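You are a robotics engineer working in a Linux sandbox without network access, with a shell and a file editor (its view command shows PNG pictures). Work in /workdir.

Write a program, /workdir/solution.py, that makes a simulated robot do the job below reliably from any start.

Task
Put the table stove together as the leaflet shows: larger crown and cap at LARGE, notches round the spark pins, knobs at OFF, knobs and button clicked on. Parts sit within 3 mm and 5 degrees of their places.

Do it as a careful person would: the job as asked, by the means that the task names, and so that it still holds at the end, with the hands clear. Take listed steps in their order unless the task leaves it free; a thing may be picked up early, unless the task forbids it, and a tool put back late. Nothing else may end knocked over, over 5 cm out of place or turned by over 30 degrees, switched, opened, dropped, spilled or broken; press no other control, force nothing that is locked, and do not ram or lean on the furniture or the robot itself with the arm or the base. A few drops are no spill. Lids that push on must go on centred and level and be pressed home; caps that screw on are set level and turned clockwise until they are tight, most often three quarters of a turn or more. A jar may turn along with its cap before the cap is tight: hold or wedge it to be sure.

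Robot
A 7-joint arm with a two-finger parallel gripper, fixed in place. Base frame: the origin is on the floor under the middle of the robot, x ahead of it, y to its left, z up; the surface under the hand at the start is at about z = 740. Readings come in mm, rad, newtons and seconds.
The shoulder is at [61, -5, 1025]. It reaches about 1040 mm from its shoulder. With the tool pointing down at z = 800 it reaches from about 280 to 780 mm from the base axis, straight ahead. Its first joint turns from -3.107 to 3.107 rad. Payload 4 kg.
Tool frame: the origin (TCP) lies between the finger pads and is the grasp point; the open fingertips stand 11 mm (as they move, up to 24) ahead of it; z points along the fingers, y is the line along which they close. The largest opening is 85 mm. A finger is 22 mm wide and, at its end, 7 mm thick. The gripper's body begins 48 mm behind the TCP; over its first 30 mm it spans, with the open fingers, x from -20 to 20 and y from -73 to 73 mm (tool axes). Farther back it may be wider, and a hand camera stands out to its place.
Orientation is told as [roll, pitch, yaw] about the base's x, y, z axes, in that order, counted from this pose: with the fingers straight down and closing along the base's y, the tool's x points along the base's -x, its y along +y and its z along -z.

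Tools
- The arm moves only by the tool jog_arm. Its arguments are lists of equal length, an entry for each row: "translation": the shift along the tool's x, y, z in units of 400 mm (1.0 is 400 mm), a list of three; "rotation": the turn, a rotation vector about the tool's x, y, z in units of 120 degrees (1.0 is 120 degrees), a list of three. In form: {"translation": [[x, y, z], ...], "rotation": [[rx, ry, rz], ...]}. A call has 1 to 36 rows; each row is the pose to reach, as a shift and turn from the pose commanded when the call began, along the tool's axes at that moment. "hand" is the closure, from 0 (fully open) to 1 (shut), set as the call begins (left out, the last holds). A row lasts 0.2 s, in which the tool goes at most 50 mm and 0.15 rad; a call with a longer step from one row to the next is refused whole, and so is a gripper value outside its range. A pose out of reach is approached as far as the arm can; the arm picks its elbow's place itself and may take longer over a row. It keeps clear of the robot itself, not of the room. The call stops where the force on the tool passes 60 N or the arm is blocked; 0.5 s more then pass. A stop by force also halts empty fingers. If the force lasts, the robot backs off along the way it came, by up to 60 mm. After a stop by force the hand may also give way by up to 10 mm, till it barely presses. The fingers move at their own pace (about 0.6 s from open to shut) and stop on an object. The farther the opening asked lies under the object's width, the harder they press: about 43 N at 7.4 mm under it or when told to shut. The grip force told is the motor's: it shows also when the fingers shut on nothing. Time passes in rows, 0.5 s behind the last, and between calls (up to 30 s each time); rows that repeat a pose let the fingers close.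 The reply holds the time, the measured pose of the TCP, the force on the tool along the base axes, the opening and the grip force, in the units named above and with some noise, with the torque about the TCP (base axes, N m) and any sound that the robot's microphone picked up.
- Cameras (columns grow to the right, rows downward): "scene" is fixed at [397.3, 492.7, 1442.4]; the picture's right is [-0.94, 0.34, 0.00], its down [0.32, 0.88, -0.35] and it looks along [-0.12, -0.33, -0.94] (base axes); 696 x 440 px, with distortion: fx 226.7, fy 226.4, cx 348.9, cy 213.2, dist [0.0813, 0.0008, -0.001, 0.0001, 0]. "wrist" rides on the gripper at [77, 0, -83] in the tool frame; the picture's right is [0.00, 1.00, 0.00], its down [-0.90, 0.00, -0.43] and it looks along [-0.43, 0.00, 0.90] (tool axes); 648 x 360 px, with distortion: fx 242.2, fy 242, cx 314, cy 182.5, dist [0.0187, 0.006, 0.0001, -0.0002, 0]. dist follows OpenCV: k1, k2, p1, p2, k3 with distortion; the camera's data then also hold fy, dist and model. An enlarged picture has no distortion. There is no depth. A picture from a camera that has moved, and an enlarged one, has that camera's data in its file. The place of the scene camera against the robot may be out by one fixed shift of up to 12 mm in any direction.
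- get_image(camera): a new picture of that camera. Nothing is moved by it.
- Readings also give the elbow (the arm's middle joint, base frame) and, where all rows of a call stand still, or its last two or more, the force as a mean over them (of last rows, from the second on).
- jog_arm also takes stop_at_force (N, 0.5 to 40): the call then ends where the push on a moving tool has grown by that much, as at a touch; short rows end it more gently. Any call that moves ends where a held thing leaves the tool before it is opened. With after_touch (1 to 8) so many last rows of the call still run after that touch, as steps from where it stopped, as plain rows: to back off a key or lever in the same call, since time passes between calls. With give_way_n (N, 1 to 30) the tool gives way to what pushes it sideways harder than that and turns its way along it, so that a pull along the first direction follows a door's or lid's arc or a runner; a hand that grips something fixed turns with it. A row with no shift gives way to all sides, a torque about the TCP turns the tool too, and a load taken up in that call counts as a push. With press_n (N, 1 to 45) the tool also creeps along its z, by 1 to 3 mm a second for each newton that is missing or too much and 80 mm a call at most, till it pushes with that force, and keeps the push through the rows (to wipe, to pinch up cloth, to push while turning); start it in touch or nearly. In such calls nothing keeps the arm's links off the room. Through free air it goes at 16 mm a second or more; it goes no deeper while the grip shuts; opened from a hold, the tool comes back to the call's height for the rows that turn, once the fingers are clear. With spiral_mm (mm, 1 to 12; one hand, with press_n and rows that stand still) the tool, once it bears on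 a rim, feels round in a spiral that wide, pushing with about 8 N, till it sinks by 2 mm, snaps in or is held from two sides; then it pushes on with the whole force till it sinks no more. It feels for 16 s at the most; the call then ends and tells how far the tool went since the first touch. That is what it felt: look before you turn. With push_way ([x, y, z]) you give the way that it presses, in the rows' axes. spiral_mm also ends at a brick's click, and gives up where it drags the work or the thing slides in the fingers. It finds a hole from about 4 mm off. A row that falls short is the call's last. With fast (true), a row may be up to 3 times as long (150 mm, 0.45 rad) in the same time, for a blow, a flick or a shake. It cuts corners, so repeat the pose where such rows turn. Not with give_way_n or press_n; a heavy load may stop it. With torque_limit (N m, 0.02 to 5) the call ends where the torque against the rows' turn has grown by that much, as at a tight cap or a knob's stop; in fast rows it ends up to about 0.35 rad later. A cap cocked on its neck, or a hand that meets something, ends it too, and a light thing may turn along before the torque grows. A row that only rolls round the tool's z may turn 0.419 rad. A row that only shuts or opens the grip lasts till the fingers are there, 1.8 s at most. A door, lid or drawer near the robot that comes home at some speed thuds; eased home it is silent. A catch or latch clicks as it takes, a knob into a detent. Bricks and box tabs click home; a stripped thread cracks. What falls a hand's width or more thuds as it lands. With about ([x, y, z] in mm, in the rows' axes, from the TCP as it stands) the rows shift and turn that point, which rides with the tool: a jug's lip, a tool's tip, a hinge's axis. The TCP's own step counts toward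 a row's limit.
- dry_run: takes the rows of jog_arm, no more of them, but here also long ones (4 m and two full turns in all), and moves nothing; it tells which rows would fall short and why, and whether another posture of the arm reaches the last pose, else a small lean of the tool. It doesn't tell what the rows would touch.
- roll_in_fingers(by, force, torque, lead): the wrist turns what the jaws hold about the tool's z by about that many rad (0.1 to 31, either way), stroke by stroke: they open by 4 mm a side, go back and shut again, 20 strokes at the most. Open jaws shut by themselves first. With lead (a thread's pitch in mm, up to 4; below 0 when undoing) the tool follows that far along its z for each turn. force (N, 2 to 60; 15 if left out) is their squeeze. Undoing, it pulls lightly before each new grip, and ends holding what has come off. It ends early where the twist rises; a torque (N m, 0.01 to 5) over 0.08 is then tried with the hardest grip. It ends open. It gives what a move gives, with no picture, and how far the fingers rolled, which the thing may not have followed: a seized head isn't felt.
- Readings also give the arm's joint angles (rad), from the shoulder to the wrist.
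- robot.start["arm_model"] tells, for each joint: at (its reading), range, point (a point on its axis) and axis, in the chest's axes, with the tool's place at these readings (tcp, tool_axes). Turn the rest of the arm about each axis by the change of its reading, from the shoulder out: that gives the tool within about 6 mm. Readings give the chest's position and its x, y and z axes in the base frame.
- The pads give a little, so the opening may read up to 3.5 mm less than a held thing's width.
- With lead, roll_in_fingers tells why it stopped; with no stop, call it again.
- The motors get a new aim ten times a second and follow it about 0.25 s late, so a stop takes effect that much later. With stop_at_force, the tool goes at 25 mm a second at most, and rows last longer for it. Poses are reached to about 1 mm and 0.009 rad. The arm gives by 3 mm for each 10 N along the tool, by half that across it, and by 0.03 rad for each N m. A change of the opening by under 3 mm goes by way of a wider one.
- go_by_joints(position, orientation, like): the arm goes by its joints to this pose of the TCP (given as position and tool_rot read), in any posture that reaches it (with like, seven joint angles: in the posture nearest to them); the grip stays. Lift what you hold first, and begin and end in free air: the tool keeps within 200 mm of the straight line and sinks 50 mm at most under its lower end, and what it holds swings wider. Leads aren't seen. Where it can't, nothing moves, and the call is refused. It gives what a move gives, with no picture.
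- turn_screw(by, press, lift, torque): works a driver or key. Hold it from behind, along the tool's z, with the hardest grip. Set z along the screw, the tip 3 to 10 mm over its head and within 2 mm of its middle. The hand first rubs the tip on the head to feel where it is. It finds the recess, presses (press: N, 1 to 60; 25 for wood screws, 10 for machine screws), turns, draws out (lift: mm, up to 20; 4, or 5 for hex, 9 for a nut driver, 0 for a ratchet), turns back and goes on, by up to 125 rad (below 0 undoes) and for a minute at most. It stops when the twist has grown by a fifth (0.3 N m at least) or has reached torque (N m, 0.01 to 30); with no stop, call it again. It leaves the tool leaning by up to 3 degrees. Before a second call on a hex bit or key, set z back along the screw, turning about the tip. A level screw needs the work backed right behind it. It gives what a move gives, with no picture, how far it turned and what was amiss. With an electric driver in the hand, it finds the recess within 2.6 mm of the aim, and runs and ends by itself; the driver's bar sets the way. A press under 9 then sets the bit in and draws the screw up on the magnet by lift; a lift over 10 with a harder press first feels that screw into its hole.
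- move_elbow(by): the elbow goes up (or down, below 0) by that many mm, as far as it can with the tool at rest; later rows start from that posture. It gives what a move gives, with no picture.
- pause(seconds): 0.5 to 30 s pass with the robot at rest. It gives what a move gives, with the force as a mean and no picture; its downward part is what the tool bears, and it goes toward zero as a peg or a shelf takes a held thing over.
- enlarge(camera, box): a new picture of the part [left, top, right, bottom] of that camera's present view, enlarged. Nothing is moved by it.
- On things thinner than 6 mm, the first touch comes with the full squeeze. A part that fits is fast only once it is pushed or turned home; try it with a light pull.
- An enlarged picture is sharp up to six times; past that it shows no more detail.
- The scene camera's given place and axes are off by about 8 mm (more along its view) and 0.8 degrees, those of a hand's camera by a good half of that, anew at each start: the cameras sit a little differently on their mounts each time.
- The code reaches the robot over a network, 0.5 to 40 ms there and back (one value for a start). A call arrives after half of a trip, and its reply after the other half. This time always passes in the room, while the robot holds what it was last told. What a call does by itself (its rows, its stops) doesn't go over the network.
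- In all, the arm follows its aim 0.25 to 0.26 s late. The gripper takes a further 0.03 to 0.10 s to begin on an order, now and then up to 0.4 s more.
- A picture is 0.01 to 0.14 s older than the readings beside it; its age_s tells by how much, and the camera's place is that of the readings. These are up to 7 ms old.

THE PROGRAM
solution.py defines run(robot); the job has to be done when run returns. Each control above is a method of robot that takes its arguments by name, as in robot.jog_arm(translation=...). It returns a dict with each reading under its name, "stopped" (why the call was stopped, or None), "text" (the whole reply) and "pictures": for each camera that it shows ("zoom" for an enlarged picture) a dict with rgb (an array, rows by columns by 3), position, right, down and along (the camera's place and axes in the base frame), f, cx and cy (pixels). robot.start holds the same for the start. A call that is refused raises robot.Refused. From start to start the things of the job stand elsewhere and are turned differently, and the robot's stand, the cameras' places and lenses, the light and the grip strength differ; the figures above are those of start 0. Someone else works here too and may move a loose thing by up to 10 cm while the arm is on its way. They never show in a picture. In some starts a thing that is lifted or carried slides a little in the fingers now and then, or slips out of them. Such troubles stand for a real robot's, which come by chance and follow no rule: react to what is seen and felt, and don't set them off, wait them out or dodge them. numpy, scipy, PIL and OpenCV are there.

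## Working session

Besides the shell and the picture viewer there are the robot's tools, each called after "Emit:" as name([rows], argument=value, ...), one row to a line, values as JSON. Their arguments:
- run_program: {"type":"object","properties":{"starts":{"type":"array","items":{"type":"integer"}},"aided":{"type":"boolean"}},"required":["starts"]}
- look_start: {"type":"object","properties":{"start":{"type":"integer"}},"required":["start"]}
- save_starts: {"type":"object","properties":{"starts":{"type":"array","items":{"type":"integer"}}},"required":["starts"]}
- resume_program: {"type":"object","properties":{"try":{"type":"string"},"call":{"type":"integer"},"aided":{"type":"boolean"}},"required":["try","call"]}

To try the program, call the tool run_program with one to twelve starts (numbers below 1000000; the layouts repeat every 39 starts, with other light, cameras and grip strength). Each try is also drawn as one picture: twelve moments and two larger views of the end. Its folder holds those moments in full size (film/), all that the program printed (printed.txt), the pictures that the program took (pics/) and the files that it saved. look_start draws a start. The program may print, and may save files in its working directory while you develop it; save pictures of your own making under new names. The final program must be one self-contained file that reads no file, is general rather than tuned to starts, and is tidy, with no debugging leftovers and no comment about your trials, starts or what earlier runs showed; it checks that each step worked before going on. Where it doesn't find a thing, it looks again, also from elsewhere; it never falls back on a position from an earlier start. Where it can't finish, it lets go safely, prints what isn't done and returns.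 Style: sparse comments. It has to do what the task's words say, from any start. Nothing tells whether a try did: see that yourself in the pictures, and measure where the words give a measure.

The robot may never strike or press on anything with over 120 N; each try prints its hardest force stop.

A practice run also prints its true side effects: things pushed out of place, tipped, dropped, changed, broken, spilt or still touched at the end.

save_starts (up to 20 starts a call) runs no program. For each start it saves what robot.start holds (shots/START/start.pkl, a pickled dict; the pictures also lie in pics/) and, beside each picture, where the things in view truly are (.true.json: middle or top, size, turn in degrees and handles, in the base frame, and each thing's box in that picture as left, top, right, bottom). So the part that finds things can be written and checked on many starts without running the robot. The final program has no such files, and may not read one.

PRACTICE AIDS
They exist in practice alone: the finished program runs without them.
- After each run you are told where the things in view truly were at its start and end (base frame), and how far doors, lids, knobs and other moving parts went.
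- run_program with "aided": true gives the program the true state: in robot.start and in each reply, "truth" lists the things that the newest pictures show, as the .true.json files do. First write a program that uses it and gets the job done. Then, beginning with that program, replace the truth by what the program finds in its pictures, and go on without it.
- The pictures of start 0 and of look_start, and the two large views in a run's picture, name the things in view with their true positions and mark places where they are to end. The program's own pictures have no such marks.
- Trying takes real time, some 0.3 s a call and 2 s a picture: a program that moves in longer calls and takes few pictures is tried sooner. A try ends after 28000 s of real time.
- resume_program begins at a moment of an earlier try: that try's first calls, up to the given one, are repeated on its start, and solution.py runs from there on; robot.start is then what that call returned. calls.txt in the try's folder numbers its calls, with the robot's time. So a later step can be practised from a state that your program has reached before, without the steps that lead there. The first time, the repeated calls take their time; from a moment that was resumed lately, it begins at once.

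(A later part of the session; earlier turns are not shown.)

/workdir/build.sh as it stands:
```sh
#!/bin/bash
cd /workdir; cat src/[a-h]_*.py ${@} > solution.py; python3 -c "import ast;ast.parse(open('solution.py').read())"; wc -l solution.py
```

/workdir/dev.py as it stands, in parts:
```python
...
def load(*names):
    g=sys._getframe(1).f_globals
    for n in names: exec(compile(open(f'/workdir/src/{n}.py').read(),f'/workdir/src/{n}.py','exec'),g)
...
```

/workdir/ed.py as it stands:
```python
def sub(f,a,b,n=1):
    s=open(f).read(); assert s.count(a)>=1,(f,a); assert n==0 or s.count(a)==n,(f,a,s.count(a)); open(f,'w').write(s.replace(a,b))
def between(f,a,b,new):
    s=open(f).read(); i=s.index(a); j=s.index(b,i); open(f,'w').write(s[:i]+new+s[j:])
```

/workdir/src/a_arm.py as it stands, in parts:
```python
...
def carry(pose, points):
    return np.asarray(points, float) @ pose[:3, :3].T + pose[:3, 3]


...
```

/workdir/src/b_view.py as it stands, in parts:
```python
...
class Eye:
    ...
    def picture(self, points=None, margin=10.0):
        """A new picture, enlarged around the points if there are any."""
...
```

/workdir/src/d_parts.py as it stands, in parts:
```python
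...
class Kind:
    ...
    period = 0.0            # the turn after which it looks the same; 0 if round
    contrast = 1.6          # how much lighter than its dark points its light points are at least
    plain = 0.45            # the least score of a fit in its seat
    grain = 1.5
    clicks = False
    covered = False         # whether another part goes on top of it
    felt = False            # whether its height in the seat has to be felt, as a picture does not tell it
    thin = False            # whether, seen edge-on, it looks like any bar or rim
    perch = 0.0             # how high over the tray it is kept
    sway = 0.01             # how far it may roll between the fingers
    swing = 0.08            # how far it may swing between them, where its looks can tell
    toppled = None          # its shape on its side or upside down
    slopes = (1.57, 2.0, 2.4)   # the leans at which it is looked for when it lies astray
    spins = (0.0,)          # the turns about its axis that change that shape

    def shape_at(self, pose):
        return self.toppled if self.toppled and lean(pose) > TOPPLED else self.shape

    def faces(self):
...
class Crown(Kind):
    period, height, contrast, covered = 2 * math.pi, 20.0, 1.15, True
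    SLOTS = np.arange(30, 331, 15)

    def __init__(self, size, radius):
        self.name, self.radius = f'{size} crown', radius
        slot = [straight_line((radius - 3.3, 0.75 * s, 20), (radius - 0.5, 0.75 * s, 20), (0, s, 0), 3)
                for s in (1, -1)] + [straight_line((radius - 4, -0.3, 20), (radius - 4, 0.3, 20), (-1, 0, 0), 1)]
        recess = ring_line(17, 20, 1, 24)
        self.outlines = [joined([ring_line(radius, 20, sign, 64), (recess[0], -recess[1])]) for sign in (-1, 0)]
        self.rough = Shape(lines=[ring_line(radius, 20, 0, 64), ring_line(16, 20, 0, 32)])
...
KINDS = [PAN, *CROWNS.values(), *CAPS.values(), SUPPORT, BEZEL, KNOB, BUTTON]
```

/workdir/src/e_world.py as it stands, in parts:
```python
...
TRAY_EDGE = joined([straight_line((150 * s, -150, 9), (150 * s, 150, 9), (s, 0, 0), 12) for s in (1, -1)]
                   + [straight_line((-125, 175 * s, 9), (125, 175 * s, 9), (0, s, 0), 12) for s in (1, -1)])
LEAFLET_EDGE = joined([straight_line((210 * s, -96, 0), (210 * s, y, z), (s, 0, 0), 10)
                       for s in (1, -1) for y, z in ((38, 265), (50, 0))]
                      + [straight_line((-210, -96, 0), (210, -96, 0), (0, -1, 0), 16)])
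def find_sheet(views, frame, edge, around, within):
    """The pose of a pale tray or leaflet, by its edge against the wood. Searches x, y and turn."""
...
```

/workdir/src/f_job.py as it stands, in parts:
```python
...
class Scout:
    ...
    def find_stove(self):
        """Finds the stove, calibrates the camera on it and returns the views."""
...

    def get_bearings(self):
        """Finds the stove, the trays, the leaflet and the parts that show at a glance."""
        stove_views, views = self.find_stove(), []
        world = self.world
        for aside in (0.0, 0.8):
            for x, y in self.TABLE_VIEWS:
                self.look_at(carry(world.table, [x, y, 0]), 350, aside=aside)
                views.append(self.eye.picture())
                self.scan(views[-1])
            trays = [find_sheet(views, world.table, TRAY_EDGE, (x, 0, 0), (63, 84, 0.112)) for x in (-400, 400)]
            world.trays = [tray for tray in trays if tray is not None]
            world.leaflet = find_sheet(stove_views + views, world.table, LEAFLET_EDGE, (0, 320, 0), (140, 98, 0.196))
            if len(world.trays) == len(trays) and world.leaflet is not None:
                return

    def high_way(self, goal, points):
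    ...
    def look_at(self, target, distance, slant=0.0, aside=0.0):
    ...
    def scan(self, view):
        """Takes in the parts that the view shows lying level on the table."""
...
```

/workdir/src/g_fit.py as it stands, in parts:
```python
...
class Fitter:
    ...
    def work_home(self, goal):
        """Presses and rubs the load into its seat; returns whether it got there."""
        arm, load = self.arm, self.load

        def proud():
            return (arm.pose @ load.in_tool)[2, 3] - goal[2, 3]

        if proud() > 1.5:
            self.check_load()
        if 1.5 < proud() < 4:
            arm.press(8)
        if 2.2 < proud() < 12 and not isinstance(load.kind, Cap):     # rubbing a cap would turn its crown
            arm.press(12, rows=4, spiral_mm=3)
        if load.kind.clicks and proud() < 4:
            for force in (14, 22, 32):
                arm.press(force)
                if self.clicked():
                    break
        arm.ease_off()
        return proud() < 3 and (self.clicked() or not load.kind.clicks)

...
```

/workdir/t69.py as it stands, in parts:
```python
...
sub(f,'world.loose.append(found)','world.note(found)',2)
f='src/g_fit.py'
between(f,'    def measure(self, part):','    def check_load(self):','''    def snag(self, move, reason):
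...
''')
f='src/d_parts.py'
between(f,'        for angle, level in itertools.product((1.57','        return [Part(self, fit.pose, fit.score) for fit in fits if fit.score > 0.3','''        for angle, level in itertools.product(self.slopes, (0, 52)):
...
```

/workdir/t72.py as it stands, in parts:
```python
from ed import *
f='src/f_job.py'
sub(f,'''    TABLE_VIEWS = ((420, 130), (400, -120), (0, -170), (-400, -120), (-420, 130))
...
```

```bash
cd /workdir && python3 - <<'E'
from ed import *
sub('src/d_parts.py','''    perch = 0.0             # how high over the tray it is kept
''','''    perch = 0.0             # how high over the tray it is kept
    guided = 4.0            # how high over its seat it is already guided by that
''')
sub('src/d_parts.py','''    period, height, contrast, covered = 2 * math.pi, 20.0, 1.15, True
''','''    period, height, contrast, covered, guided = 2 * math.pi, 20.0, 1.15, True, 7.0
''')
sub('src/g_fit.py','''        if 1.5 < proud() < 4:
''','''        if 1.5 < proud() < load.kind.guided:
''')
sub('src/f_job.py','''    def get_bearings(self):
        """Finds the stove, the trays, the leaflet and the parts that show at a glance."""
        stove_views, views = self.find_stove(), []
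        world = self.world
        for aside in (0.0, 0.8):
            for x, y in self.TABLE_VIEWS:
                self.look_at(carry(world.table, [x, y, 0]), 350, aside=aside)
                views.append(self.eye.picture())
                self.scan(views[-1])
            trays = [find_sheet(views, world.table, TRAY_EDGE, (x, 0, 0), (63, 84, 0.112)) for x in (-400, 400)]
            world.trays = [tray for tray in trays if tray is not None]
            world.leaflet = find_sheet(stove_views + views, world.table, LEAFLET_EDGE, (0, 320, 0), (140, 98, 0.196))
            if len(world.trays) == len(trays) and world.leaflet is not None:
                return
''','''    def get_bearings(self):
        """Finds the stove, the trays, the leaflet and the parts; looks from elsewhere if something is missing."""
        stove_views, views = self.find_stove(), []
        world = self.world
        for aside in (0.0, 0.8, -0.8):
            for x, y in self.TABLE_VIEWS:
                self.look_at(carry(world.table, [x, y, 0]), 350, aside=aside)
                views.append(self.eye.picture())
                self.scan(views[-1])
            trays = [find_sheet(views, world.table, TRAY_EDGE, (x, 0, 0), (63, 84, 0.112)) for x in (-400, 400)]
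            world.trays = [tray for tray in trays if tray is not None]
            world.leaflet = find_sheet(stove_views + views, world.table, LEAFLET_EDGE, (0, 320, 0), (140, 98, 0.196))
            if len(world.trays) == len(trays) and world.leaflet is not None and not any(map(world.misses, KINDS)):
                return
''')
E
cat src/x_dev.py; grep -h "Trying" runs/03[5-9]_*/printed.txt runs/04[01]_*/printed.txt | sed 's/row [0-9]*/row/' | sort | uniq -c | sort -rn | head -20
```

```text
import sys, os, time, pickle
np.set_printoptions(precision=2, suppress=True, linewidth=200)
CALLS = [0]; TRUTH = []; LOG = open('log.txt', 'w'); _print = print; SHOTS = []
def log(*a): _print(*a, file=LOG, flush=True)
def print(*a): _print(*a); log('>>>', *a)
def six(d): return np.r_[d[:3], np.degrees(d[3:6])].round(1)
def log_calls(robot):
    def hook(name, fn):
        def g(**kw):
            CALLS[0] += 1
            r = fn(**kw)
            if 'truth' in r: TRUTH[:] = r['truth']
            if name in ('get_image', 'enlarge'): return r
            a = {k: (len(v) if k == 'translation' else v) for k, v in kw.items() if k not in ('rotation', 'like', 'orientation', 'position', 'push_way')}
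            log(' ', CALLS[0], name[:3], a, *[np.array(r[k]) for k in ('position', 'joint angles', 'contact_force', 'opening', 'grip_force', 'heard') if k in r], (r.get('stopped') or '')[:60],
                  *[l[:200] for l in r['text'].split('\n') if 'reach' in l or 'short' in l or 'touch' in l or 'spiral' in l or 'sank' in l])
            return r
        return g
    for name in ('jog_arm', 'get_image', 'enlarge', 'go_by_joints', 'move_elbow', 'pause', 'dry_run'):
        setattr(robot, name, hook(name, getattr(robot, name)))
def overlay(v, shape, pose, label):
    im = v.rgb[..., ::-1].copy()
    e = v.clear != cv2.erode(v.clear, np.ones((2, 2))); im[e] = (255, 120, 0)
    for u in shape.edges(v, pose)[1]: cv2.circle(im, tuple((u * 16).astype(int).tolist()), 9, (0, 255, 0), -1, cv2.LINE_AA, 4)
    cv2.putText(im, label, (4, 16), 0, 0.55, (0, 255, 255), 1); return im
_Fit = Fit
class Fit(_Fit):
    def __init__(self, shape, guess, views, *a, **k):
        super().__init__(shape, guess, views, *a, **k)
        f = sys._getframe(1); names = []
        while f and len(names) < 7: names.append(f.f_code.co_name); f = f.f_back
        if 'recognise_stray' in names or 'stray_hints' in names or 'hints' in names or 'ring_sightings' in names or 'large_side' in names: return
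        kind = next((q for q in KINDS if q.shape is shape or q.toppled is shape), None) or (next((g.f_locals['kind'] for g in (sys._getframe(j) for j in (1, 2, 3)) if g.f_code.co_name == 'looks_seated'), None) if 'looks_seated' in names else None)
        if kind is None or names[0] == 'recognise': return
        report(self, kind, views, '<'.join([n for n in names if n[0] != '<' and n not in ('fit', 'refit', 'refine')][:2]))
def report(self, kind, views, who):
        shape = kind.shape_at(self.pose)
        t = min((t for t in TRUTH if 'size' in t and t['name'].split()[-1] == kind.name.split()[-1]), key=lambda t: length(self.pose[:3, 3] - t['centre']), default=None)
        tr = '' if t is None else f"TRUE d={np.r_[(carry(self.pose,[0,0,kind.height/2]) - t['centre'])].round(1)} yaw {math.degrees(wrap(heading(self.pose) - math.radians(t['yaw'] + 90 * (kind is KNOB)), kind.period or 1e-6)):.0f} tilt {t['tilt']}"
        log(CALLS[0], who, kind.name, f'score {self.score:.2f} sight {self.sight:.2f} swell {self.swell:.1f}', six(self.change), self.pose[:3, 3].round(1), f'lean {math.degrees(lean(self.pose)):.1f}', tr)
        cv2.imwrite(f'f{CALLS[0]:04d}_{who.split("<")[0]}.jpg', overlay(views[-1], shape, self.pose, f'{CALLS[0]} {who} {self.score:.2f}'))
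def after(cls, name, fn):
    old = getattr(cls, name)
    def g(self, *a, **k):
        before = getattr(getattr(self, 'load', None), 'in_tool', None)
        r = old(self, *a, **k); fn(self, r, before, *a); return r
    setattr(cls, name, g)
after(Kind, 'recognise_stray', lambda s, r, b, views, guess: report(r, s, views, 'stray%d' % len(views)))
after(Fitter, 'check_load', lambda s, r, b: log('slide', s.load.kind.name, six(difference(b, s.load.in_tool)), s.arm.opening))
after(Fitter, 'bring', lambda s, r, b, goal: log('down', s.load.kind.name, six(difference(goal, s.arm.pose @ s.load.in_tool)), bool(s.arm.stopped), s.arm.force))
after(Fitter, 'work_home', lambda s, r, b, goal: log('home', s.load.kind.name, r, six(difference(goal, s.arm.pose @ s.load.in_tool)), s.arm.sounds))
after(Fitter, 'is_seated', lambda s, r, b, seat: log('seated' if r else '>>> UNSEATED', seat.kind.name))
after(World, 'plan_touch', lambda s, r, b, part: log('touch at', r[:3, 3], r[:3, 2]))
after(Fitter, 'feels_seated', lambda s, r, b, seat: seat.kind.felt and log('felt' if r else '>>> FELT WRONG', seat.kind.name))
after(Fitter, 'reopen', lambda s, r, b, crown, cap: log('>>> reopen', crown.kind.name, crown not in s.shaken))
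after(Scout, 'untwist', lambda s, r, b: log('>>> untwist', CALLS[0]))
after(Fitter, 'drag', lambda s, r, b, part: log('>>> dragged', part.kind.name, part.place))
after(Fitter, 'put_down', lambda s, r, b, goal: log('>>> put down leaning', round(math.degrees(lean(s.world.loose[-1].pose))), 'call', CALLS[0]))
after(Fitter, 'set_aside', lambda s, r, b: log('>>> aside'))
after(Scout, 'search', lambda s, r, b, kind, *a: log('>>> search', kind.name, 'stray' if r else 'misses' if s.world.misses(kind) else 'level'))
after(World, 'seat_of', lambda s, r, b, part: r and log('>>> in its seat', part.kind.name))
def way_log(s, r, b, goal, points):
    if r is None: log('>>> high way', CALLS[0]); return
    w = s.world; low = carry_each(r, points)[..., 2].min(1)
    log('low way', [int(z - w.floor(t[:3, 3])) for z, t in zip(low, r)][::3], 'gap', w.gaps(r, points).min().round())
after(Scout, 'low_way', way_log)
_run = run
def run(robot):
    log_calls(robot)
    _run(robot)
    log('cpu', time.process_time(), 'calls', CALLS[0])
     15 Trying again: the arm was stopped on its way: stopped in row: the held thing left the tool; the commanded pose is now the measured one.
      9 Trying again: the large cap does not sit right.
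      8 Trying again: the large crown cannot be gripped where it lies.
      6 Trying again: the large crown is not between the fingers.
      5 Trying again: the small cap does not sit right.
      4 Trying again: the drip pan is not between the fingers.
      3 Trying again: the large cap slipped out of the fingers.
      2 Trying again: the small crown does not sit right.
      2 Trying again: the pan support slipped out of the fingers.
      2 Trying again: the large crown has moved.
      2 Trying again: the large crown does not sit right.
      2 Trying again: the large cap is not between the fingers.
      2 Trying again: something is in the way at the drip pan.
      1 Trying again: the spark button has moved.
      1 Trying again: the small crown slipped out of the fingers.
      1 Trying again: the small crown has moved.
      1 Trying again: the small cap slipped out of the fingers.
      1 Trying again: the knob has moved.
      1 Trying again: something is in the way at the small cap.
      1 Trying again: something is in the way at the large crown.
```

```bash
cd /workdir && grep -h -A3 "^down .* crown" runs/03[789]_*/log.txt runs/04[12]_*/log.txt | grep "^down" | awk '{ s=$0; gsub(/[\[\]]/," ",s); split(s,a," "); if (a[6]>1.5) print }' | head -20; grep -h "^down .* crown" runs/03[789]_*/log.txt runs/04[12]_*/log.txt | wc -l; grep -h -B4 -A12 "^down .* crown .* [3-6]\.[0-9] .* True" runs/04[12]_*/log.txt | cut -c1-230 | head -50
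```

```text
down large crown [-0.6 -0.3  5.7 -0.1  0.   0.2] True [ 0.4 -1.1  0.6]
down large crown [ 0.   0.3  5.8  0.  -0.   0.2] True [ 0.2 -0.5  0.2]
down large crown [-0.6 -0.5  6.4 -0.1 -0.  -0. ] True [-0.6 -1.7  1.3]
down large crown [-0.1 -0.   6.  -0.4  0.3  0. ] True [0.8 0.9 0.3]
down large crown [-0.5 -0.5  6.4 -0.1  0.  -0.1] True [ 0.1 -0.1  0.9]
53
97 check_load<g large crown score 0.85 sight 0.77 swell -0.2 [ 0.  -0.   0.1 -0.1  0.   0. ] [473.4  42.2 836.8] lean 0.2 TRUE d=[ 0.4  0.2 -0.2] yaw 0 tilt 0
slide large crown [-0. -0. -0.  0.  0. -0.] 56.0
  98 jog {'translation': 2} [472.7  42.1 863. ] [ 0.58  0.55  0.69  1.91 -0.46  0.84 -0.22] [-0.7  0.1 -0.1] 56.0 21.4 
  99 jog {'translation': 11, 'stop_at_force': 6} [474.5  42.6 839.9] [ 0.56  0.59  0.65  1.93 -0.5   0.78 -0.19] [-0.6 -1.7  1.3] 56.0 20.3 stopped in row 11: the force on the tool changed by as much 
down large crown [-0.6 -0.5  6.4 -0.1 -0.  -0. ] True [-0.6 -1.7  1.3]
100 check_load<g large crown score 0.95 sight 0.77 swell -0.2 [ 0.  -0.   0.1 -0.   0.   0. ] [475.   43.3 809.4] lean 0.2 TRUE d=[-0.   0.2  0.4] yaw 0 tilt 0
100 check_load<g large crown score 0.94 sight 0.77 swell -0.2 [-0.1 -0.  -0.  -0.1  0.1  0. ] [474.9  43.3 809.3] lean 0.2 TRUE d=[-0.1  0.3  0.3] yaw 0 tilt 0
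100 check_load<g large crown score 0.94 sight 0.77 swell -0.2 [ 0.  -0.   0.1 -0.   0.   0. ] [475.   43.3 809.4] lean 0.2 TRUE d=[-0.   0.2  0.4] yaw 0 tilt 0
slide large crown [-0. -0. -0.  0.  0. -0.] 56.0
  101 jog {'translation': 4, 'press_n': 12, 'spiral_mm': 3} [474.1  41.8 831.2] [ 0.55  0.6   0.64  1.94 -0.51  0.76 -0.18] [ 0.4 -1.3  0.9] 56.0 21.0 stopped in row 4: it sank and bears again, or is held from t the tool went sinc
home large crown True [-0.3  0.4 -2.3  0.1  0.   0.1] []
  102 jog {'translation': 4, 'hand': 0.1941176470588235} [474.   41.8 831.2] [ 0.54  0.6   0.64  1.94 -0.51  0.76 -0.18] [-0.3 -0.1  0.8] 68.4 0.1 
  103 jog {'translation': 4} [474.2  41.6 875.7] [ 0.59  0.52  0.69  1.89 -0.43  0.87 -0.25] [-0.7  0.7 -1. ] 68.4 0.1 
104 looks_seated<is_seated large crown score 0.98 sight 1.00 swell -0.2 [-0.1 -0.5  0.2  0.  -0.   0.2] [474.3  42.2 803.1] lean 0.0 TRUE d=[0.3 0.2 0.1] yaw 0 tilt 0
seated large crown
  105 jog {'translation': 12} [ 605.6 -308.2  870.6] [-0.21  0.83  0.6   1.29 -0.54  1.    0.37] [-0.2  0.  -0.2] 68.4 0.0 
106 recognise<examine small crown score 1.00 sight 1.00 swell -0.3 [ 0.1 -0.2  0.  -0.5 -0.2 -0. ] [ 662.9 -337.   741. ] lean 5.8 TRUE d=[-0.1  0.9 -0. ] yaw 0 tilt 5
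--
128 check_load<g large crown score 0.90 sight 0.80 swell -0.1 [ 0.  0.  0. -0. -0.  0.] [493.3  83.1 836.6] lean 0.2 TRUE d=[ 0.2  0.1 -0.4] yaw 0 tilt 0
slide large crown [-0.  0.  0.  0.  0. -0.] 57.7
  129 jog {'translation': 2} [492.5  83.5 862.9] [ 0.62  0.58  0.64  1.82 -0.44  0.88  0.93] [ 0.   0.3 -0.7] 57.7 43.8 
  130 jog {'translation': 11, 'stop_at_force': 6} [493.2  83.7 839.5] [ 0.6   0.62  0.61  1.84 -0.47  0.82  0.95] [ 0.1 -0.1  0.9] 57.7 43.7 stopped in row 11: the force on the tool changed by as much 
down large crown [-0.5 -0.5  6.4 -0.1  0.  -0.1] True [ 0.1 -0.1  0.9]
131 check_load<g large crown score 0.96 sight 0.79 swell -0.1 [ 0.1  0.   0.1 -0.   0.   0. ] [493.5  84.4 809.3] lean 0.4 TRUE d=[-0.5  0.3  0.3] yaw 0 tilt 0
131 check_load<g large crown score 0.96 sight 0.80 swell -0.1 [ 0.   0.   0.1 -0.   0.1  0. ] [493.5  84.3 809.2] lean 0.3 TRUE d=[-0.5  0.3  0.2] yaw 0 tilt 0
131 check_load<g large crown score 0.96 sight 0.79 swell -0.1 [ 0.1  0.   0.1 -0.   0.   0. ] [493.5  84.4 809.3] lean 0.4 TRUE d=[-0.5  0.3  0.3] yaw 0 tilt 0
slide large crown [-0.  0.  0.  0.  0. -0.] 57.7
  132 jog {'translation': 4, 'press_n': 12, 'spiral_mm': 3} [492.1  83.3 832.9] [ 0.59  0.63  0.59  1.85 -0.48  0.8   0.95] [-1.6  0.9  1.5] 57.7 43.7 stopped in row 4: it sank and bears again, or is held from t the tool went sinc
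home large crown True [ 0.6 -0.1 -0.2 -0.2  0.1 -0.1] []
  133 jog {'translation': 4, 'hand': 0.1941176470588235} [492.1  83.3 832.9] [ 0.59  0.63  0.59  1.85 -0.48  0.8   0.95] [ 0.2 -0.6  0. ] 68.9 0.1 
  134 jog {'translation': 4} [491.7  83.3 877.7] [ 0.62  0.55  0.63  1.81 -0.41  0.91  0.89] [-0.3  0.4 -0.1] 68.9 0.1 
135 looks_seated<is_seated large crown score 0.96 sight 1.00 swell -0.2 [-0.1  0.5 -0.4  0.1  0.1 -0.1] [492.4  83.9 802.7] lean 0.1 TRUE d=[ 0.4 -0.1 -0.3] yaw 0 tilt 0
seated large crown
  136 jog {'translation': 13} [ 580.5 -283.   875.4] [-0.04  0.83  0.86  1.44 -0.75  1.02  0.54] [ 1.  -0.6 -0.2] 68.9 0.1 
137 recognise<examine small crown score 0.97 sight 1.00 swell -0.1 [ 0.2 -0.   0.3 -0.2 -0.7 -0. ] [ 634.4 -311.9  744.2] lean 0.3 TRUE d=[0.3 0.1 0.2] yaw -0 tilt 0
```

```bash
cd /workdir && ./build.sh src/x_dev.py src/x_drop.py
```

```text
2119 solution.py
```

Emit:
run_program(starts=[176,182,187,185,186,168], aided=true)

```text
start 176: the program ran to its end; ended at 898 s after 596 calls; force stops 0; side effects: none; picture: runs/045_start176/film.png
truly, at the start (base frame, mm): table stove middle [413.0, 315.0, 780.0], turned -47.0 degrees; drip pan middle [34.0, 546.0, 751.0], turned -44.0 degrees; large notched crown middle [319.0, 709.0, 750.0], turned -30.0 degrees; large flame cap middle [223.0, 544.0, 750.0], turned -45.0 degrees; square pan support middle [151.0, 684.0, 767.0], turned -45.0 degrees; knob bezel middle [166.0, 477.0, 753.0], turned -45.0 degrees; drip pan middle [668.0, -92.0, 751.0], turned -45.0 degrees; small notched crown middle [761.0, 276.0, 750.0], turned 101.0 degrees; small flame cap middle [639.0, 123.0, 750.0], turned -45.0 degrees; square pan support middle [779.0, 51.0, 767.0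], turned -45.0 degrees; knob bezel middle [572.0, 66.0, 753.0], turned -45.0 degrees; pointer knob middle [118.0, 429.0, 756.0], turned -75.0 degrees; pointer knob middle [509.0, 12.0, 756.0], turned 20.0 degrees; spark button middle [567.0, -22.0, 751.0], turned 26.0 degrees; small burner tray middle [688.0, 34.0, 745.0], turned -45.0 degrees
truly, at the end (base frame, mm): table stove middle [413.0, 315.0, 780.0], turned -47.0 degrees; drip pan middle [351.0, 409.0, 802.0], turned -49.0 degrees; large notched crown middle [351.0, 408.0, 813.0], turned -137.0 degrees; large flame cap middle [351.0, 408.0, 825.0], turned -137.0 degrees; square pan support middle [352.0, 409.0, 818.0], turned -47.0 degrees; knob bezel middle [259.0, 321.0, 797.0], turned -55.0 degrees; drip pan middle [502.0, 248.0, 802.0], turned 71.0 degrees; small notched crown middle [503.0, 248.0, 813.0], turned -136.0 degrees; small flame cap middle [502.0, 249.0, 825.0], turned 10.0 degrees; square pan support middle [503.0, 249.0, 818.0], turned -47.0 degrees; knob bezel middle [410.0, 161.0, 797.0], turned 29.0 degrees; pointer knob middle [259.0, 322.0, 813.0], turned -47.0 degrees; pointer knob middle [410.0, 162.0, 813.0], turned -46.0 degrees; spark button middle [335.0, 242.0, 805.0], turned 27.0 degrees; stove leaflet middle [591.0, 511.0, 873.0], turned -46.0 degrees
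Trying again: DROP.
Trying again: DROP.
Trying again: DROP.
Trying again: DROP.
Trying again: DROP.
Trying again: DROP.
Trying again: DROP.
The stove is put together.

start 182: the program ran to its end; ended at 734 s after 510 calls; force stops 0; side effects: none; picture: runs/045_start182/film.png
truly, at the start (base frame, mm): table stove middle [402.0, 370.0, 780.0], turned -45.0 degrees; drip pan middle [60.0, 609.0, 751.0], turned 41.0 degrees; large notched crown middle [368.0, 762.0, 750.0], turned 59.0 degrees; large flame cap middle [244.0, 636.0, 750.0], turned 156.0 degrees; square pan support middle [151.0, 755.0, 767.0], turned -45.0 degrees; knob bezel middle [166.0, 548.0, 753.0], turned -45.0 degrees; drip pan middle [672.0, -21.0, 751.0], turned -45.0 degrees; small notched crown middle [751.0, 347.0, 750.0], turned -20.0 degrees; small flame cap middle [681.0, 260.0, 750.0], turned -64.0 degrees; square pan support middle [783.0, 123.0, 767.0], turned -45.0 degrees; knob bezel middle [576.0, 138.0, 753.0], turned -45.0 degrees; pointer knob middle [103.0, 496.0, 756.0], turned 8.0 degrees; pointer knob middle [509.0, 75.0, 756.0], turned -106.0 degrees; spark button middle [620.0, 101.0, 751.0], turned 46.0 degrees; small burner tray middle [693.0, 106.0, 745.0], turned -45.0 degrees; stove leaflet middle [609.0, 621.0, 873.0], turned -42.0 degrees
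truly, at the end (base frame, mm): table stove middle [402.0, 370.0, 780.0], turned -45.0 degrees; drip pan middle [339.0, 462.0, 802.0], turned 26.0 degrees; large notched crown middle [339.0, 463.0, 813.0], turned -135.0 degrees; large flame cap middle [339.0, 464.0, 825.0], turned 111.0 degrees; square pan support middle [340.0, 462.0, 818.0], turned -46.0 degrees; knob bezel middle [248.0, 374.0, 797.0], turned 9.0 degrees; drip pan middle [493.0, 306.0, 802.0], turned -31.0 degrees; small notched crown middle [492.0, 306.0, 813.0], turned -136.0 degrees; small flame cap middle [492.0, 306.0, 825.0], turned 9.0 degrees; square pan support middle [493.0, 306.0, 818.0], turned -46.0 degrees; knob bezel middle [402.0, 216.0, 797.0], turned 29.0 degrees; pointer knob middle [248.0, 374.0, 813.0], turned -46.0 degrees; pointer knob middle [403.0, 217.0, 813.0], turned -45.0 degrees; spark button middle [325.0, 295.0, 805.0], turned 123.0 degrees; stove leaflet middle [609.0, 621.0, 873.0], turned -42.0 degrees
Trying again: the drip pan has something in the way.
Trying again: the arm was stopped on its way: stopped in row 2: the held thing left the tool; the commanded pose is now the measured one.
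Trying again: DROP.
Trying again: DROP.
Trying again: DROP.
Trying again: DROP.
Trying again: DROP.
The stove is put together.

start 187: the program ran to its end; ended at 1022 s after 699 calls; force stops 0; side effects: none; picture: runs/045_start187/film.png
truly, at the start (base frame, mm): table stove middle [375.0, 417.0, 780.0], turned -45.0 degrees; drip pan middle [3.0, 656.0, 751.0], turned 31.0 degrees; large notched crown middle [264.0, 684.0, 754.0], turned 136.0 degrees; large flame cap middle [188.0, 651.0, 750.0], turned -45.0 degrees; square pan support middle [116.0, 791.0, 767.0], turned -45.0 degrees; knob bezel middle [131.0, 583.0, 753.0], turned -45.0 degrees; drip pan middle [637.0, 15.0, 751.0], turned -45.0 degrees; small notched crown middle [711.0, 374.0, 750.0], turned 87.0 degrees; small flame cap middle [672.0, 258.0, 750.0], turned -21.0 degrees; square pan support middle [804.0, 125.0, 766.0], turned 130.0 degrees; knob bezel middle [541.0, 173.0, 753.0], turned -45.0 degrees; pointer knob middle [11.0, 509.0, 752.0], turned -52.0 degrees; pointer knob middle [511.0, 71.0, 756.0], turned -57.0 degrees; spark button middle [595.0, 131.0, 751.0], turned 140.0 degrees; small burner tray middle [657.0, 141.0, 745.0], turned -45.0 degrees
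truly, at the end (base frame, mm): table stove middle [375.0, 417.0, 780.0], turned -45.0 degrees; drip pan middle [310.0, 509.0, 802.0], turned 40.0 degrees; large notched crown middle [310.0, 509.0, 813.0], turned -135.0 degrees; large flame cap middle [309.0, 509.0, 825.0], turned -90.0 degrees; square pan support middle [312.0, 509.0, 818.0], turned -45.0 degrees; knob bezel middle [221.0, 419.0, 797.0], turned -78.0 degrees; drip pan middle [467.0, 354.0, 802.0], turned 0.0 degrees; small notched crown middle [466.0, 354.0, 813.0], turned -135.0 degrees; small flame cap middle [466.0, 354.0, 825.0], turned 11.0 degrees; square pan support middle [467.0, 354.0, 818.0], turned -135.0 degrees; knob bezel middle [376.0, 264.0, 797.0], turned 13.0 degrees; pointer knob middle [221.0, 419.0, 813.0], turned -45.0 degrees; pointer knob middle [377.0, 264.0, 813.0], turned -45.0 degrees; spark button middle [299.0, 342.0, 805.0], turned -120.0 degrees; stove leaflet middle [573.0, 624.0, 873.0], turned -51.0 degrees
Trying again: the arm was stopped on its way: stopped in row 2: the held thing left the tool; the commanded pose is now the measured one.
Trying again: the arm was stopped on its way: stopped in row 2: the held thing left the tool; the commanded pose is now the measured one.
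Trying again: the large cap does not go home.
Trying again: DROP.
Trying again: DROP.
Trying again: DROP.
Trying again: DROP.
Trying again: DROP.
Trying again: DROP.
Trying again: DROP.
The stove is put together.

start 185: the program ran to its end; ended at 1628 s after 1013 calls; force stops 0; side effects: none; picture: runs/045_start185/film.png
truly, at the start (base frame, mm): table stove middle [375.0, 354.0, 780.0], turned -46.0 degrees; drip pan middle [-28.0, 609.0, 751.0], turned -45.0 degrees; large notched crown middle [253.0, 645.0, 754.0], turned -170.0 degrees; large flame cap middle [188.0, 580.0, 750.0], turned -45.0 degrees; square pan support middle [116.0, 720.0, 767.0], turned -45.0 degrees; knob bezel middle [131.0, 513.0, 753.0], turned -45.0 degrees; drip pan middle [637.0, -56.0, 751.0], turned -45.0 degrees; small notched crown middle [673.0, 225.0, 754.0], turned -100.0 degrees; small flame cap middle [608.0, 160.0, 750.0], turned -45.0 degrees; square pan support middle [774.0, 65.0, 766.0], turned -51.0 degrees; knob bezel middle [541.0, 103.0, 753.0], turned -45.0 degrees; pointer knob middle [64.0, 386.0, 752.0], turned 115.0 degrees; pointer knob middle [450.0, 0.0, 752.0], turned 27.0 degrees; spark button middle [529.0, -16.0, 751.0], turned 106.0 degrees; small burner tray middle [658.0, 71.0, 745.0], turned -45.0 degrees
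truly, at the end (base frame, mm): table stove middle [375.0, 354.0, 780.0], turned -46.0 degrees; drip pan middle [314.0, 448.0, 802.0], turned -61.0 degrees; large notched crown middle [314.0, 447.0, 813.0], turned -136.0 degrees; large flame cap middle [314.0, 447.0, 825.0], turned -81.0 degrees; square pan support middle [313.0, 447.0, 818.0], turned -46.0 degrees; knob bezel middle [222.0, 359.0, 797.0], turned -97.0 degrees; drip pan middle [467.0, 289.0, 802.0], turned -1.0 degrees; small notched crown middle [466.0, 288.0, 813.0], turned -136.0 degrees; small flame cap middle [467.0, 288.0, 825.0], turned 58.0 degrees; square pan support middle [466.0, 289.0, 818.0], turned -46.0 degrees; knob bezel middle [375.0, 201.0, 797.0], turned -75.0 degrees; pointer knob middle [222.0, 359.0, 813.0], turned -46.0 degrees; pointer knob middle [375.0, 201.0, 813.0], turned -46.0 degrees; spark button middle [298.0, 280.0, 805.0], turned -172.0 degrees; stove leaflet middle [544.0, 642.0, 873.0], turned -46.0 degrees
Trying again: the drip pan is not between the fingers.
Trying again: DROP.
Trying again: the arm was stopped on its way: stopped in row 7: the held thing left the tool; the commanded pose is now the measured one.
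Trying again: the large crown does not sit right.
Trying again: DROP.
Trying again: the small crown has something in the way.
Trying again: DROP.
Trying again: the arm was stopped on its way: stopped in row 1: the held thing left the tool; the commanded pose is now the measured one.
Trying again: DROP.
Trying again: DROP.
Trying again: the knob bezel is not between the fingers.
Trying again: DROP.
Trying again: DROP.
The stove is put together.

start 186: the program ran to its end; ended at 818 s after 564 calls; force stops 0; side effects: none; picture: runs/045_start186/film.png
truly, at the start (base frame, mm): table stove middle [445.0, 36.0, 780.0], turned -88.0 degrees; drip pan middle [298.0, 515.0, 751.0], turned -104.0 degrees; large notched crown middle [535.0, 327.0, 754.0], turned 145.0 degrees; large flame cap middle [443.0, 327.0, 750.0], turned -90.0 degrees; square pan support middle [491.0, 477.0, 767.0], turned -90.0 degrees; knob bezel middle [355.0, 320.0, 753.0], turned -90.0 degrees; drip pan middle [311.0, -440.0, 751.0], turned -90.0 degrees; small notched crown middle [574.0, -242.0, 754.0], turned 133.0 degrees; small flame cap middle [443.0, -267.0, 750.0], turned -90.0 degrees; square pan support middle [491.0, -417.0, 767.0], turned -90.0 degrees; knob bezel middle [355.0, -260.0, 753.0], turned -90.0 degrees; pointer knob middle [217.0, 388.0, 752.0], turned -177.0 degrees; pointer knob middle [232.0, -193.0, 752.0], turned 72.0 degrees; spark button middle [285.0, -321.0, 751.0], turned 178.0 degrees; small burner tray middle [415.0, -365.0, 745.0], turned -90.0 degrees; stove leaflet middle [724.0, 29.0, 873.0], turned -91.0 degrees
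truly, at the end (base frame, mm): table stove middle [445.0, 36.0, 780.0], turned -88.0 degrees; drip pan middle [462.0, 147.0, 802.0], turned 178.0 degrees; large notched crown middle [462.0, 147.0, 813.0], turned -178.0 degrees; large flame cap middle [462.0, 148.0, 825.0], turned -126.0 degrees; square pan support middle [462.0, 147.0, 818.0], turned -88.0 degrees; knob bezel middle [335.0, 141.0, 797.0], turned -144.0 degrees; drip pan middle [469.0, -73.0, 802.0], turned -59.0 degrees; small notched crown middle [469.0, -74.0, 813.0], turned -178.0 degrees; small flame cap middle [469.0, -75.0, 825.0], turned -47.0 degrees; square pan support middle [469.0, -74.0, 818.0], turned -88.0 degrees; knob bezel middle [342.0, -78.0, 797.0], turned -61.0 degrees; pointer knob middle [335.0, 142.0, 813.0], turned -88.0 degrees; pointer knob middle [342.0, -78.0, 813.0], turned -89.0 degrees; spark button middle [338.0, 32.0, 805.0], turned -63.0 degrees; stove leaflet middle [724.0, 29.0, 873.0], turned -91.0 degrees
Trying again: DROP.
Trying again: DROP.
Trying again: DROP.
Trying again: DROP.
Trying again: DROP.
Trying again: DROP.
Trying again: DROP.
The stove is put together.

start 168: the program ran to its end; ended at 752 s after 515 calls; force stops 0; side effects: none; picture: runs/045_start168/film.png
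truly, at the start (base frame, mm): table stove middle [459.0, 79.0, 780.0], turned -88.0 degrees; drip pan middle [362.0, 548.0, 751.0], turned -90.0 degrees; large notched crown middle [570.0, 381.0, 754.0], turned -10.0 degrees; large flame cap middle [495.0, 376.0, 750.0], turned -90.0 degrees; square pan support middle [542.0, 526.0, 767.0], turned -90.0 degrees; knob bezel middle [407.0, 368.0, 753.0], turned -90.0 degrees; drip pan middle [360.0, -379.0, 751.0], turned 39.0 degrees; small notched crown middle [613.0, -232.0, 754.0], turned 50.0 degrees; small flame cap middle [473.0, -225.0, 750.0], turned -7.0 degrees; square pan support middle [541.0, -367.0, 767.0], turned -90.0 degrees; knob bezel middle [405.0, -210.0, 753.0], turned -90.0 degrees; pointer knob middle [328.0, 430.0, 756.0], turned 105.0 degrees; pointer knob middle [267.0, -108.0, 752.0], turned 98.0 degrees; spark button middle [400.0, -275.0, 751.0], turned -108.0 degrees; small burner tray middle [465.0, -315.0, 745.0], turned -90.0 degrees
truly, at the end (base frame, mm): table stove middle [459.0, 79.0, 780.0], turned -88.0 degrees; drip pan middle [475.0, 189.0, 802.0], turned -149.0 degrees; large notched crown middle [476.0, 190.0, 813.0], turned -178.0 degrees; large flame cap middle [476.0, 190.0, 825.0], turned -127.0 degrees; square pan support middle [475.0, 189.0, 818.0], turned -88.0 degrees; knob bezel middle [349.0, 185.0, 797.0], turned -161.0 degrees; drip pan middle [485.0, -31.0, 802.0], turned 93.0 degrees; small notched crown middle [485.0, -31.0, 813.0], turned -178.0 degrees; small flame cap middle [484.0, -30.0, 825.0], turned 14.0 degrees; square pan support middle [484.0, -31.0, 818.0], turned -87.0 degrees; knob bezel middle [358.0, -35.0, 797.0], turned 1.0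 degrees; pointer knob middle [348.0, 184.0, 813.0], turned -87.0 degrees; pointer knob middle [357.0, -35.0, 813.0], turned -88.0 degrees; spark button middle [353.0, 74.0, 805.0], turned -6.0 degrees; stove leaflet middle [796.0, 173.0, 873.0], turned -79.0 degrees
Trying again: the large crown is not between the fingers.
Trying again: DROP.
Trying again: DROP.
Trying again: DROP.
Trying again: DROP.
Trying again: DROP.
Trying again: DROP.
The stove is put together.
```

```bash
cd /workdir; for s in 185 187; do echo == $s; grep '>>>' runs/045_start$s/log.txt | grep -v "Trying again: DROP" | cut -c1-150; done; grep -h -A8 "^down .* crown" runs/045_*/log.txt | grep "^down\|^home\|press_n" | grep -B1 -A2 press_n | cut -c1-200
```

```text
== 185
>>> Trying again: the drip pan is not between the fingers.
>>> search drip pan level
>>> search large crown stray
>>> DROP large crown from [-230.   82.   14.] to [-282.   79.  -41.] tilt 180 call 135
>>> high way 151
>>> Trying again: the arm was stopped on its way: stopped in row 7: the held thing left the tool; the commanded pose is now the measured one.
>>> search large crown stray
>>> high way 187
>>> put down leaning 83 call 194
>>> search large crown misses
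>>> search large crown misses
>>> search large crown misses
>>> search large crown stray
>>> put down leaning 9 call 339
>>> UNSEATED large crown
>>> Trying again: the large crown does not sit right.
>>> search large crown level
>>> search small crown stray
>>> DROP small crown from [239.  90.  17.] to [287.  88. -41.] tilt 180 call 440
>>> Trying again: the small crown has something in the way.
>>> search small crown level
>>> put down leaning 89 call 482
>>> search small crown stray
>>> put down leaning 25 call 534
>>> search small cap stray
>>> DROP small cap from [186.  25.  43.] to [186.  23.  10.] tilt 19 call 616
>>> reopen small crown True
>>> in its seat small crown
>>> Trying again: the arm was stopped on its way: stopped in row 1: the held thing left the tool; the commanded pose is now the measured one.
>>> search pan support level
>>> search knob bezel stray
>>> DROP knob bezel from [-126. -102.   64.] to [-123.  -96.   11.] tilt 27 call 754
>>> search knob bezel stray
>>> DROP knob bezel from [159. -93.  58.] to [157. -95.   2.] tilt 0 call 808
>>> Trying again: the knob bezel is not between the fingers.
>>> search knob bezel level
>>> search knob stray
>>> DROP knob from [-110. -106.   39.] to [-110. -107.   19.] tilt 0 call 886
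>>> search spark button stray
>>> DROP spark button from [  74. -115.   44.] to [  78. -115.    7.] tilt 0 call 962
>>> The stove is put together.
== 187
>>> Trying again: the arm was stopped on its way: stopped in row 2: the held thing left the tool; the commanded pose is now the measured one.
>>> search drip pan level
>>> Trying again: the arm was stopped on its way: stopped in row 2: the held thing left the tool; the commanded pose is now the measured one.
>>> search large crown level
>>> high way 152
>>> Trying again: the large cap does not go home.
>>> put down leaning 0 call 203
>>> aside
>>> search large cap level
>>> reopen large crown True
>>> in its seat large crown
>>> search small cap stray
>>> DROP small cap from [111.  19.  57.] to [111.  20.  31.] tilt 0 call 278
>>> put down leaning 0 call 301
>>> reopen small crown False
>>> reopen small crown True
>>> in its seat small crown
>>> search pan support stray
>>> DROP pan support from [110.  20.  38.] to [111.  20.  24.] tilt 0 call 386
>>> in its seat pan support
>>> search knob bezel stray
>>> DROP knob bezel from [-145.  -99.   62.] to [-144. -100.    3.] tilt 0 call 430
>>> search knob bezel stray
>>> DROP knob bezel from [179. -88.  41.] to [173. -90.   3.] tilt 0 call 486
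>>> search knob stray
>>> DROP knob from [-134. -120.   33.] to [-136. -122.   17.] tilt 12 call 543
>>> search knob stray
>>> DROP knob from [ 145. -114.   32.] to [ 145. -115.   16.] tilt 9 call 603
>>> search spark button level
>>> DROP spark button from [321. -57. -22.] to [320. -56. -43.] tilt 0 call 648
>>> The stove is put together.
down large crown [-0.2  1.   5.7  0.1  0.1  0.2] True [ 1.5 -0.7  0.4]
  363 jog {'translation': 8, 'press_n': 8} [314.3 446.  837.9] [ 0.62  0.85 -0.78  1.54  0.67  1.04 -0.56] [ 0.7 -1.3  7.8] 56.0 44.4 
  364 jog {'translation': 4, 'press_n': 12, 'spiral_mm': 3} [312.4 443.7 839.1] [ 0.61  0.83 -0.77  1.58  0.67  0.99 -0.56] [-0.7  0.3 -0.9] 56.0 45.0 stopped in row 4: it sank and bears again, or is 
home large crown False [ 2.2  0.9  6.9 -0.4  1.4  0.5] []
down large crown [ 0.5 -0.1  8.5  0.2  0.   0.1] True [-0.4 -0.8  0.2]
  373 jog {'translation': 4, 'press_n': 12, 'spiral_mm': 3} [313.9 446.9 831.7] [ 0.64  0.85 -0.75  1.54  0.66  1.01 -0.49] [-0.7 -0.3 -0.3] 56.0 45.1 stopped in row 4: it sank and bears again, or is 
home large crown True [-0.5 -0.1 -0.6  0.1  0.2  3.7] []
down large crown [ 0.   0.1 -0.4  0.  -0.1 -0.2] True [-0.5  0.1 -0.3]
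```

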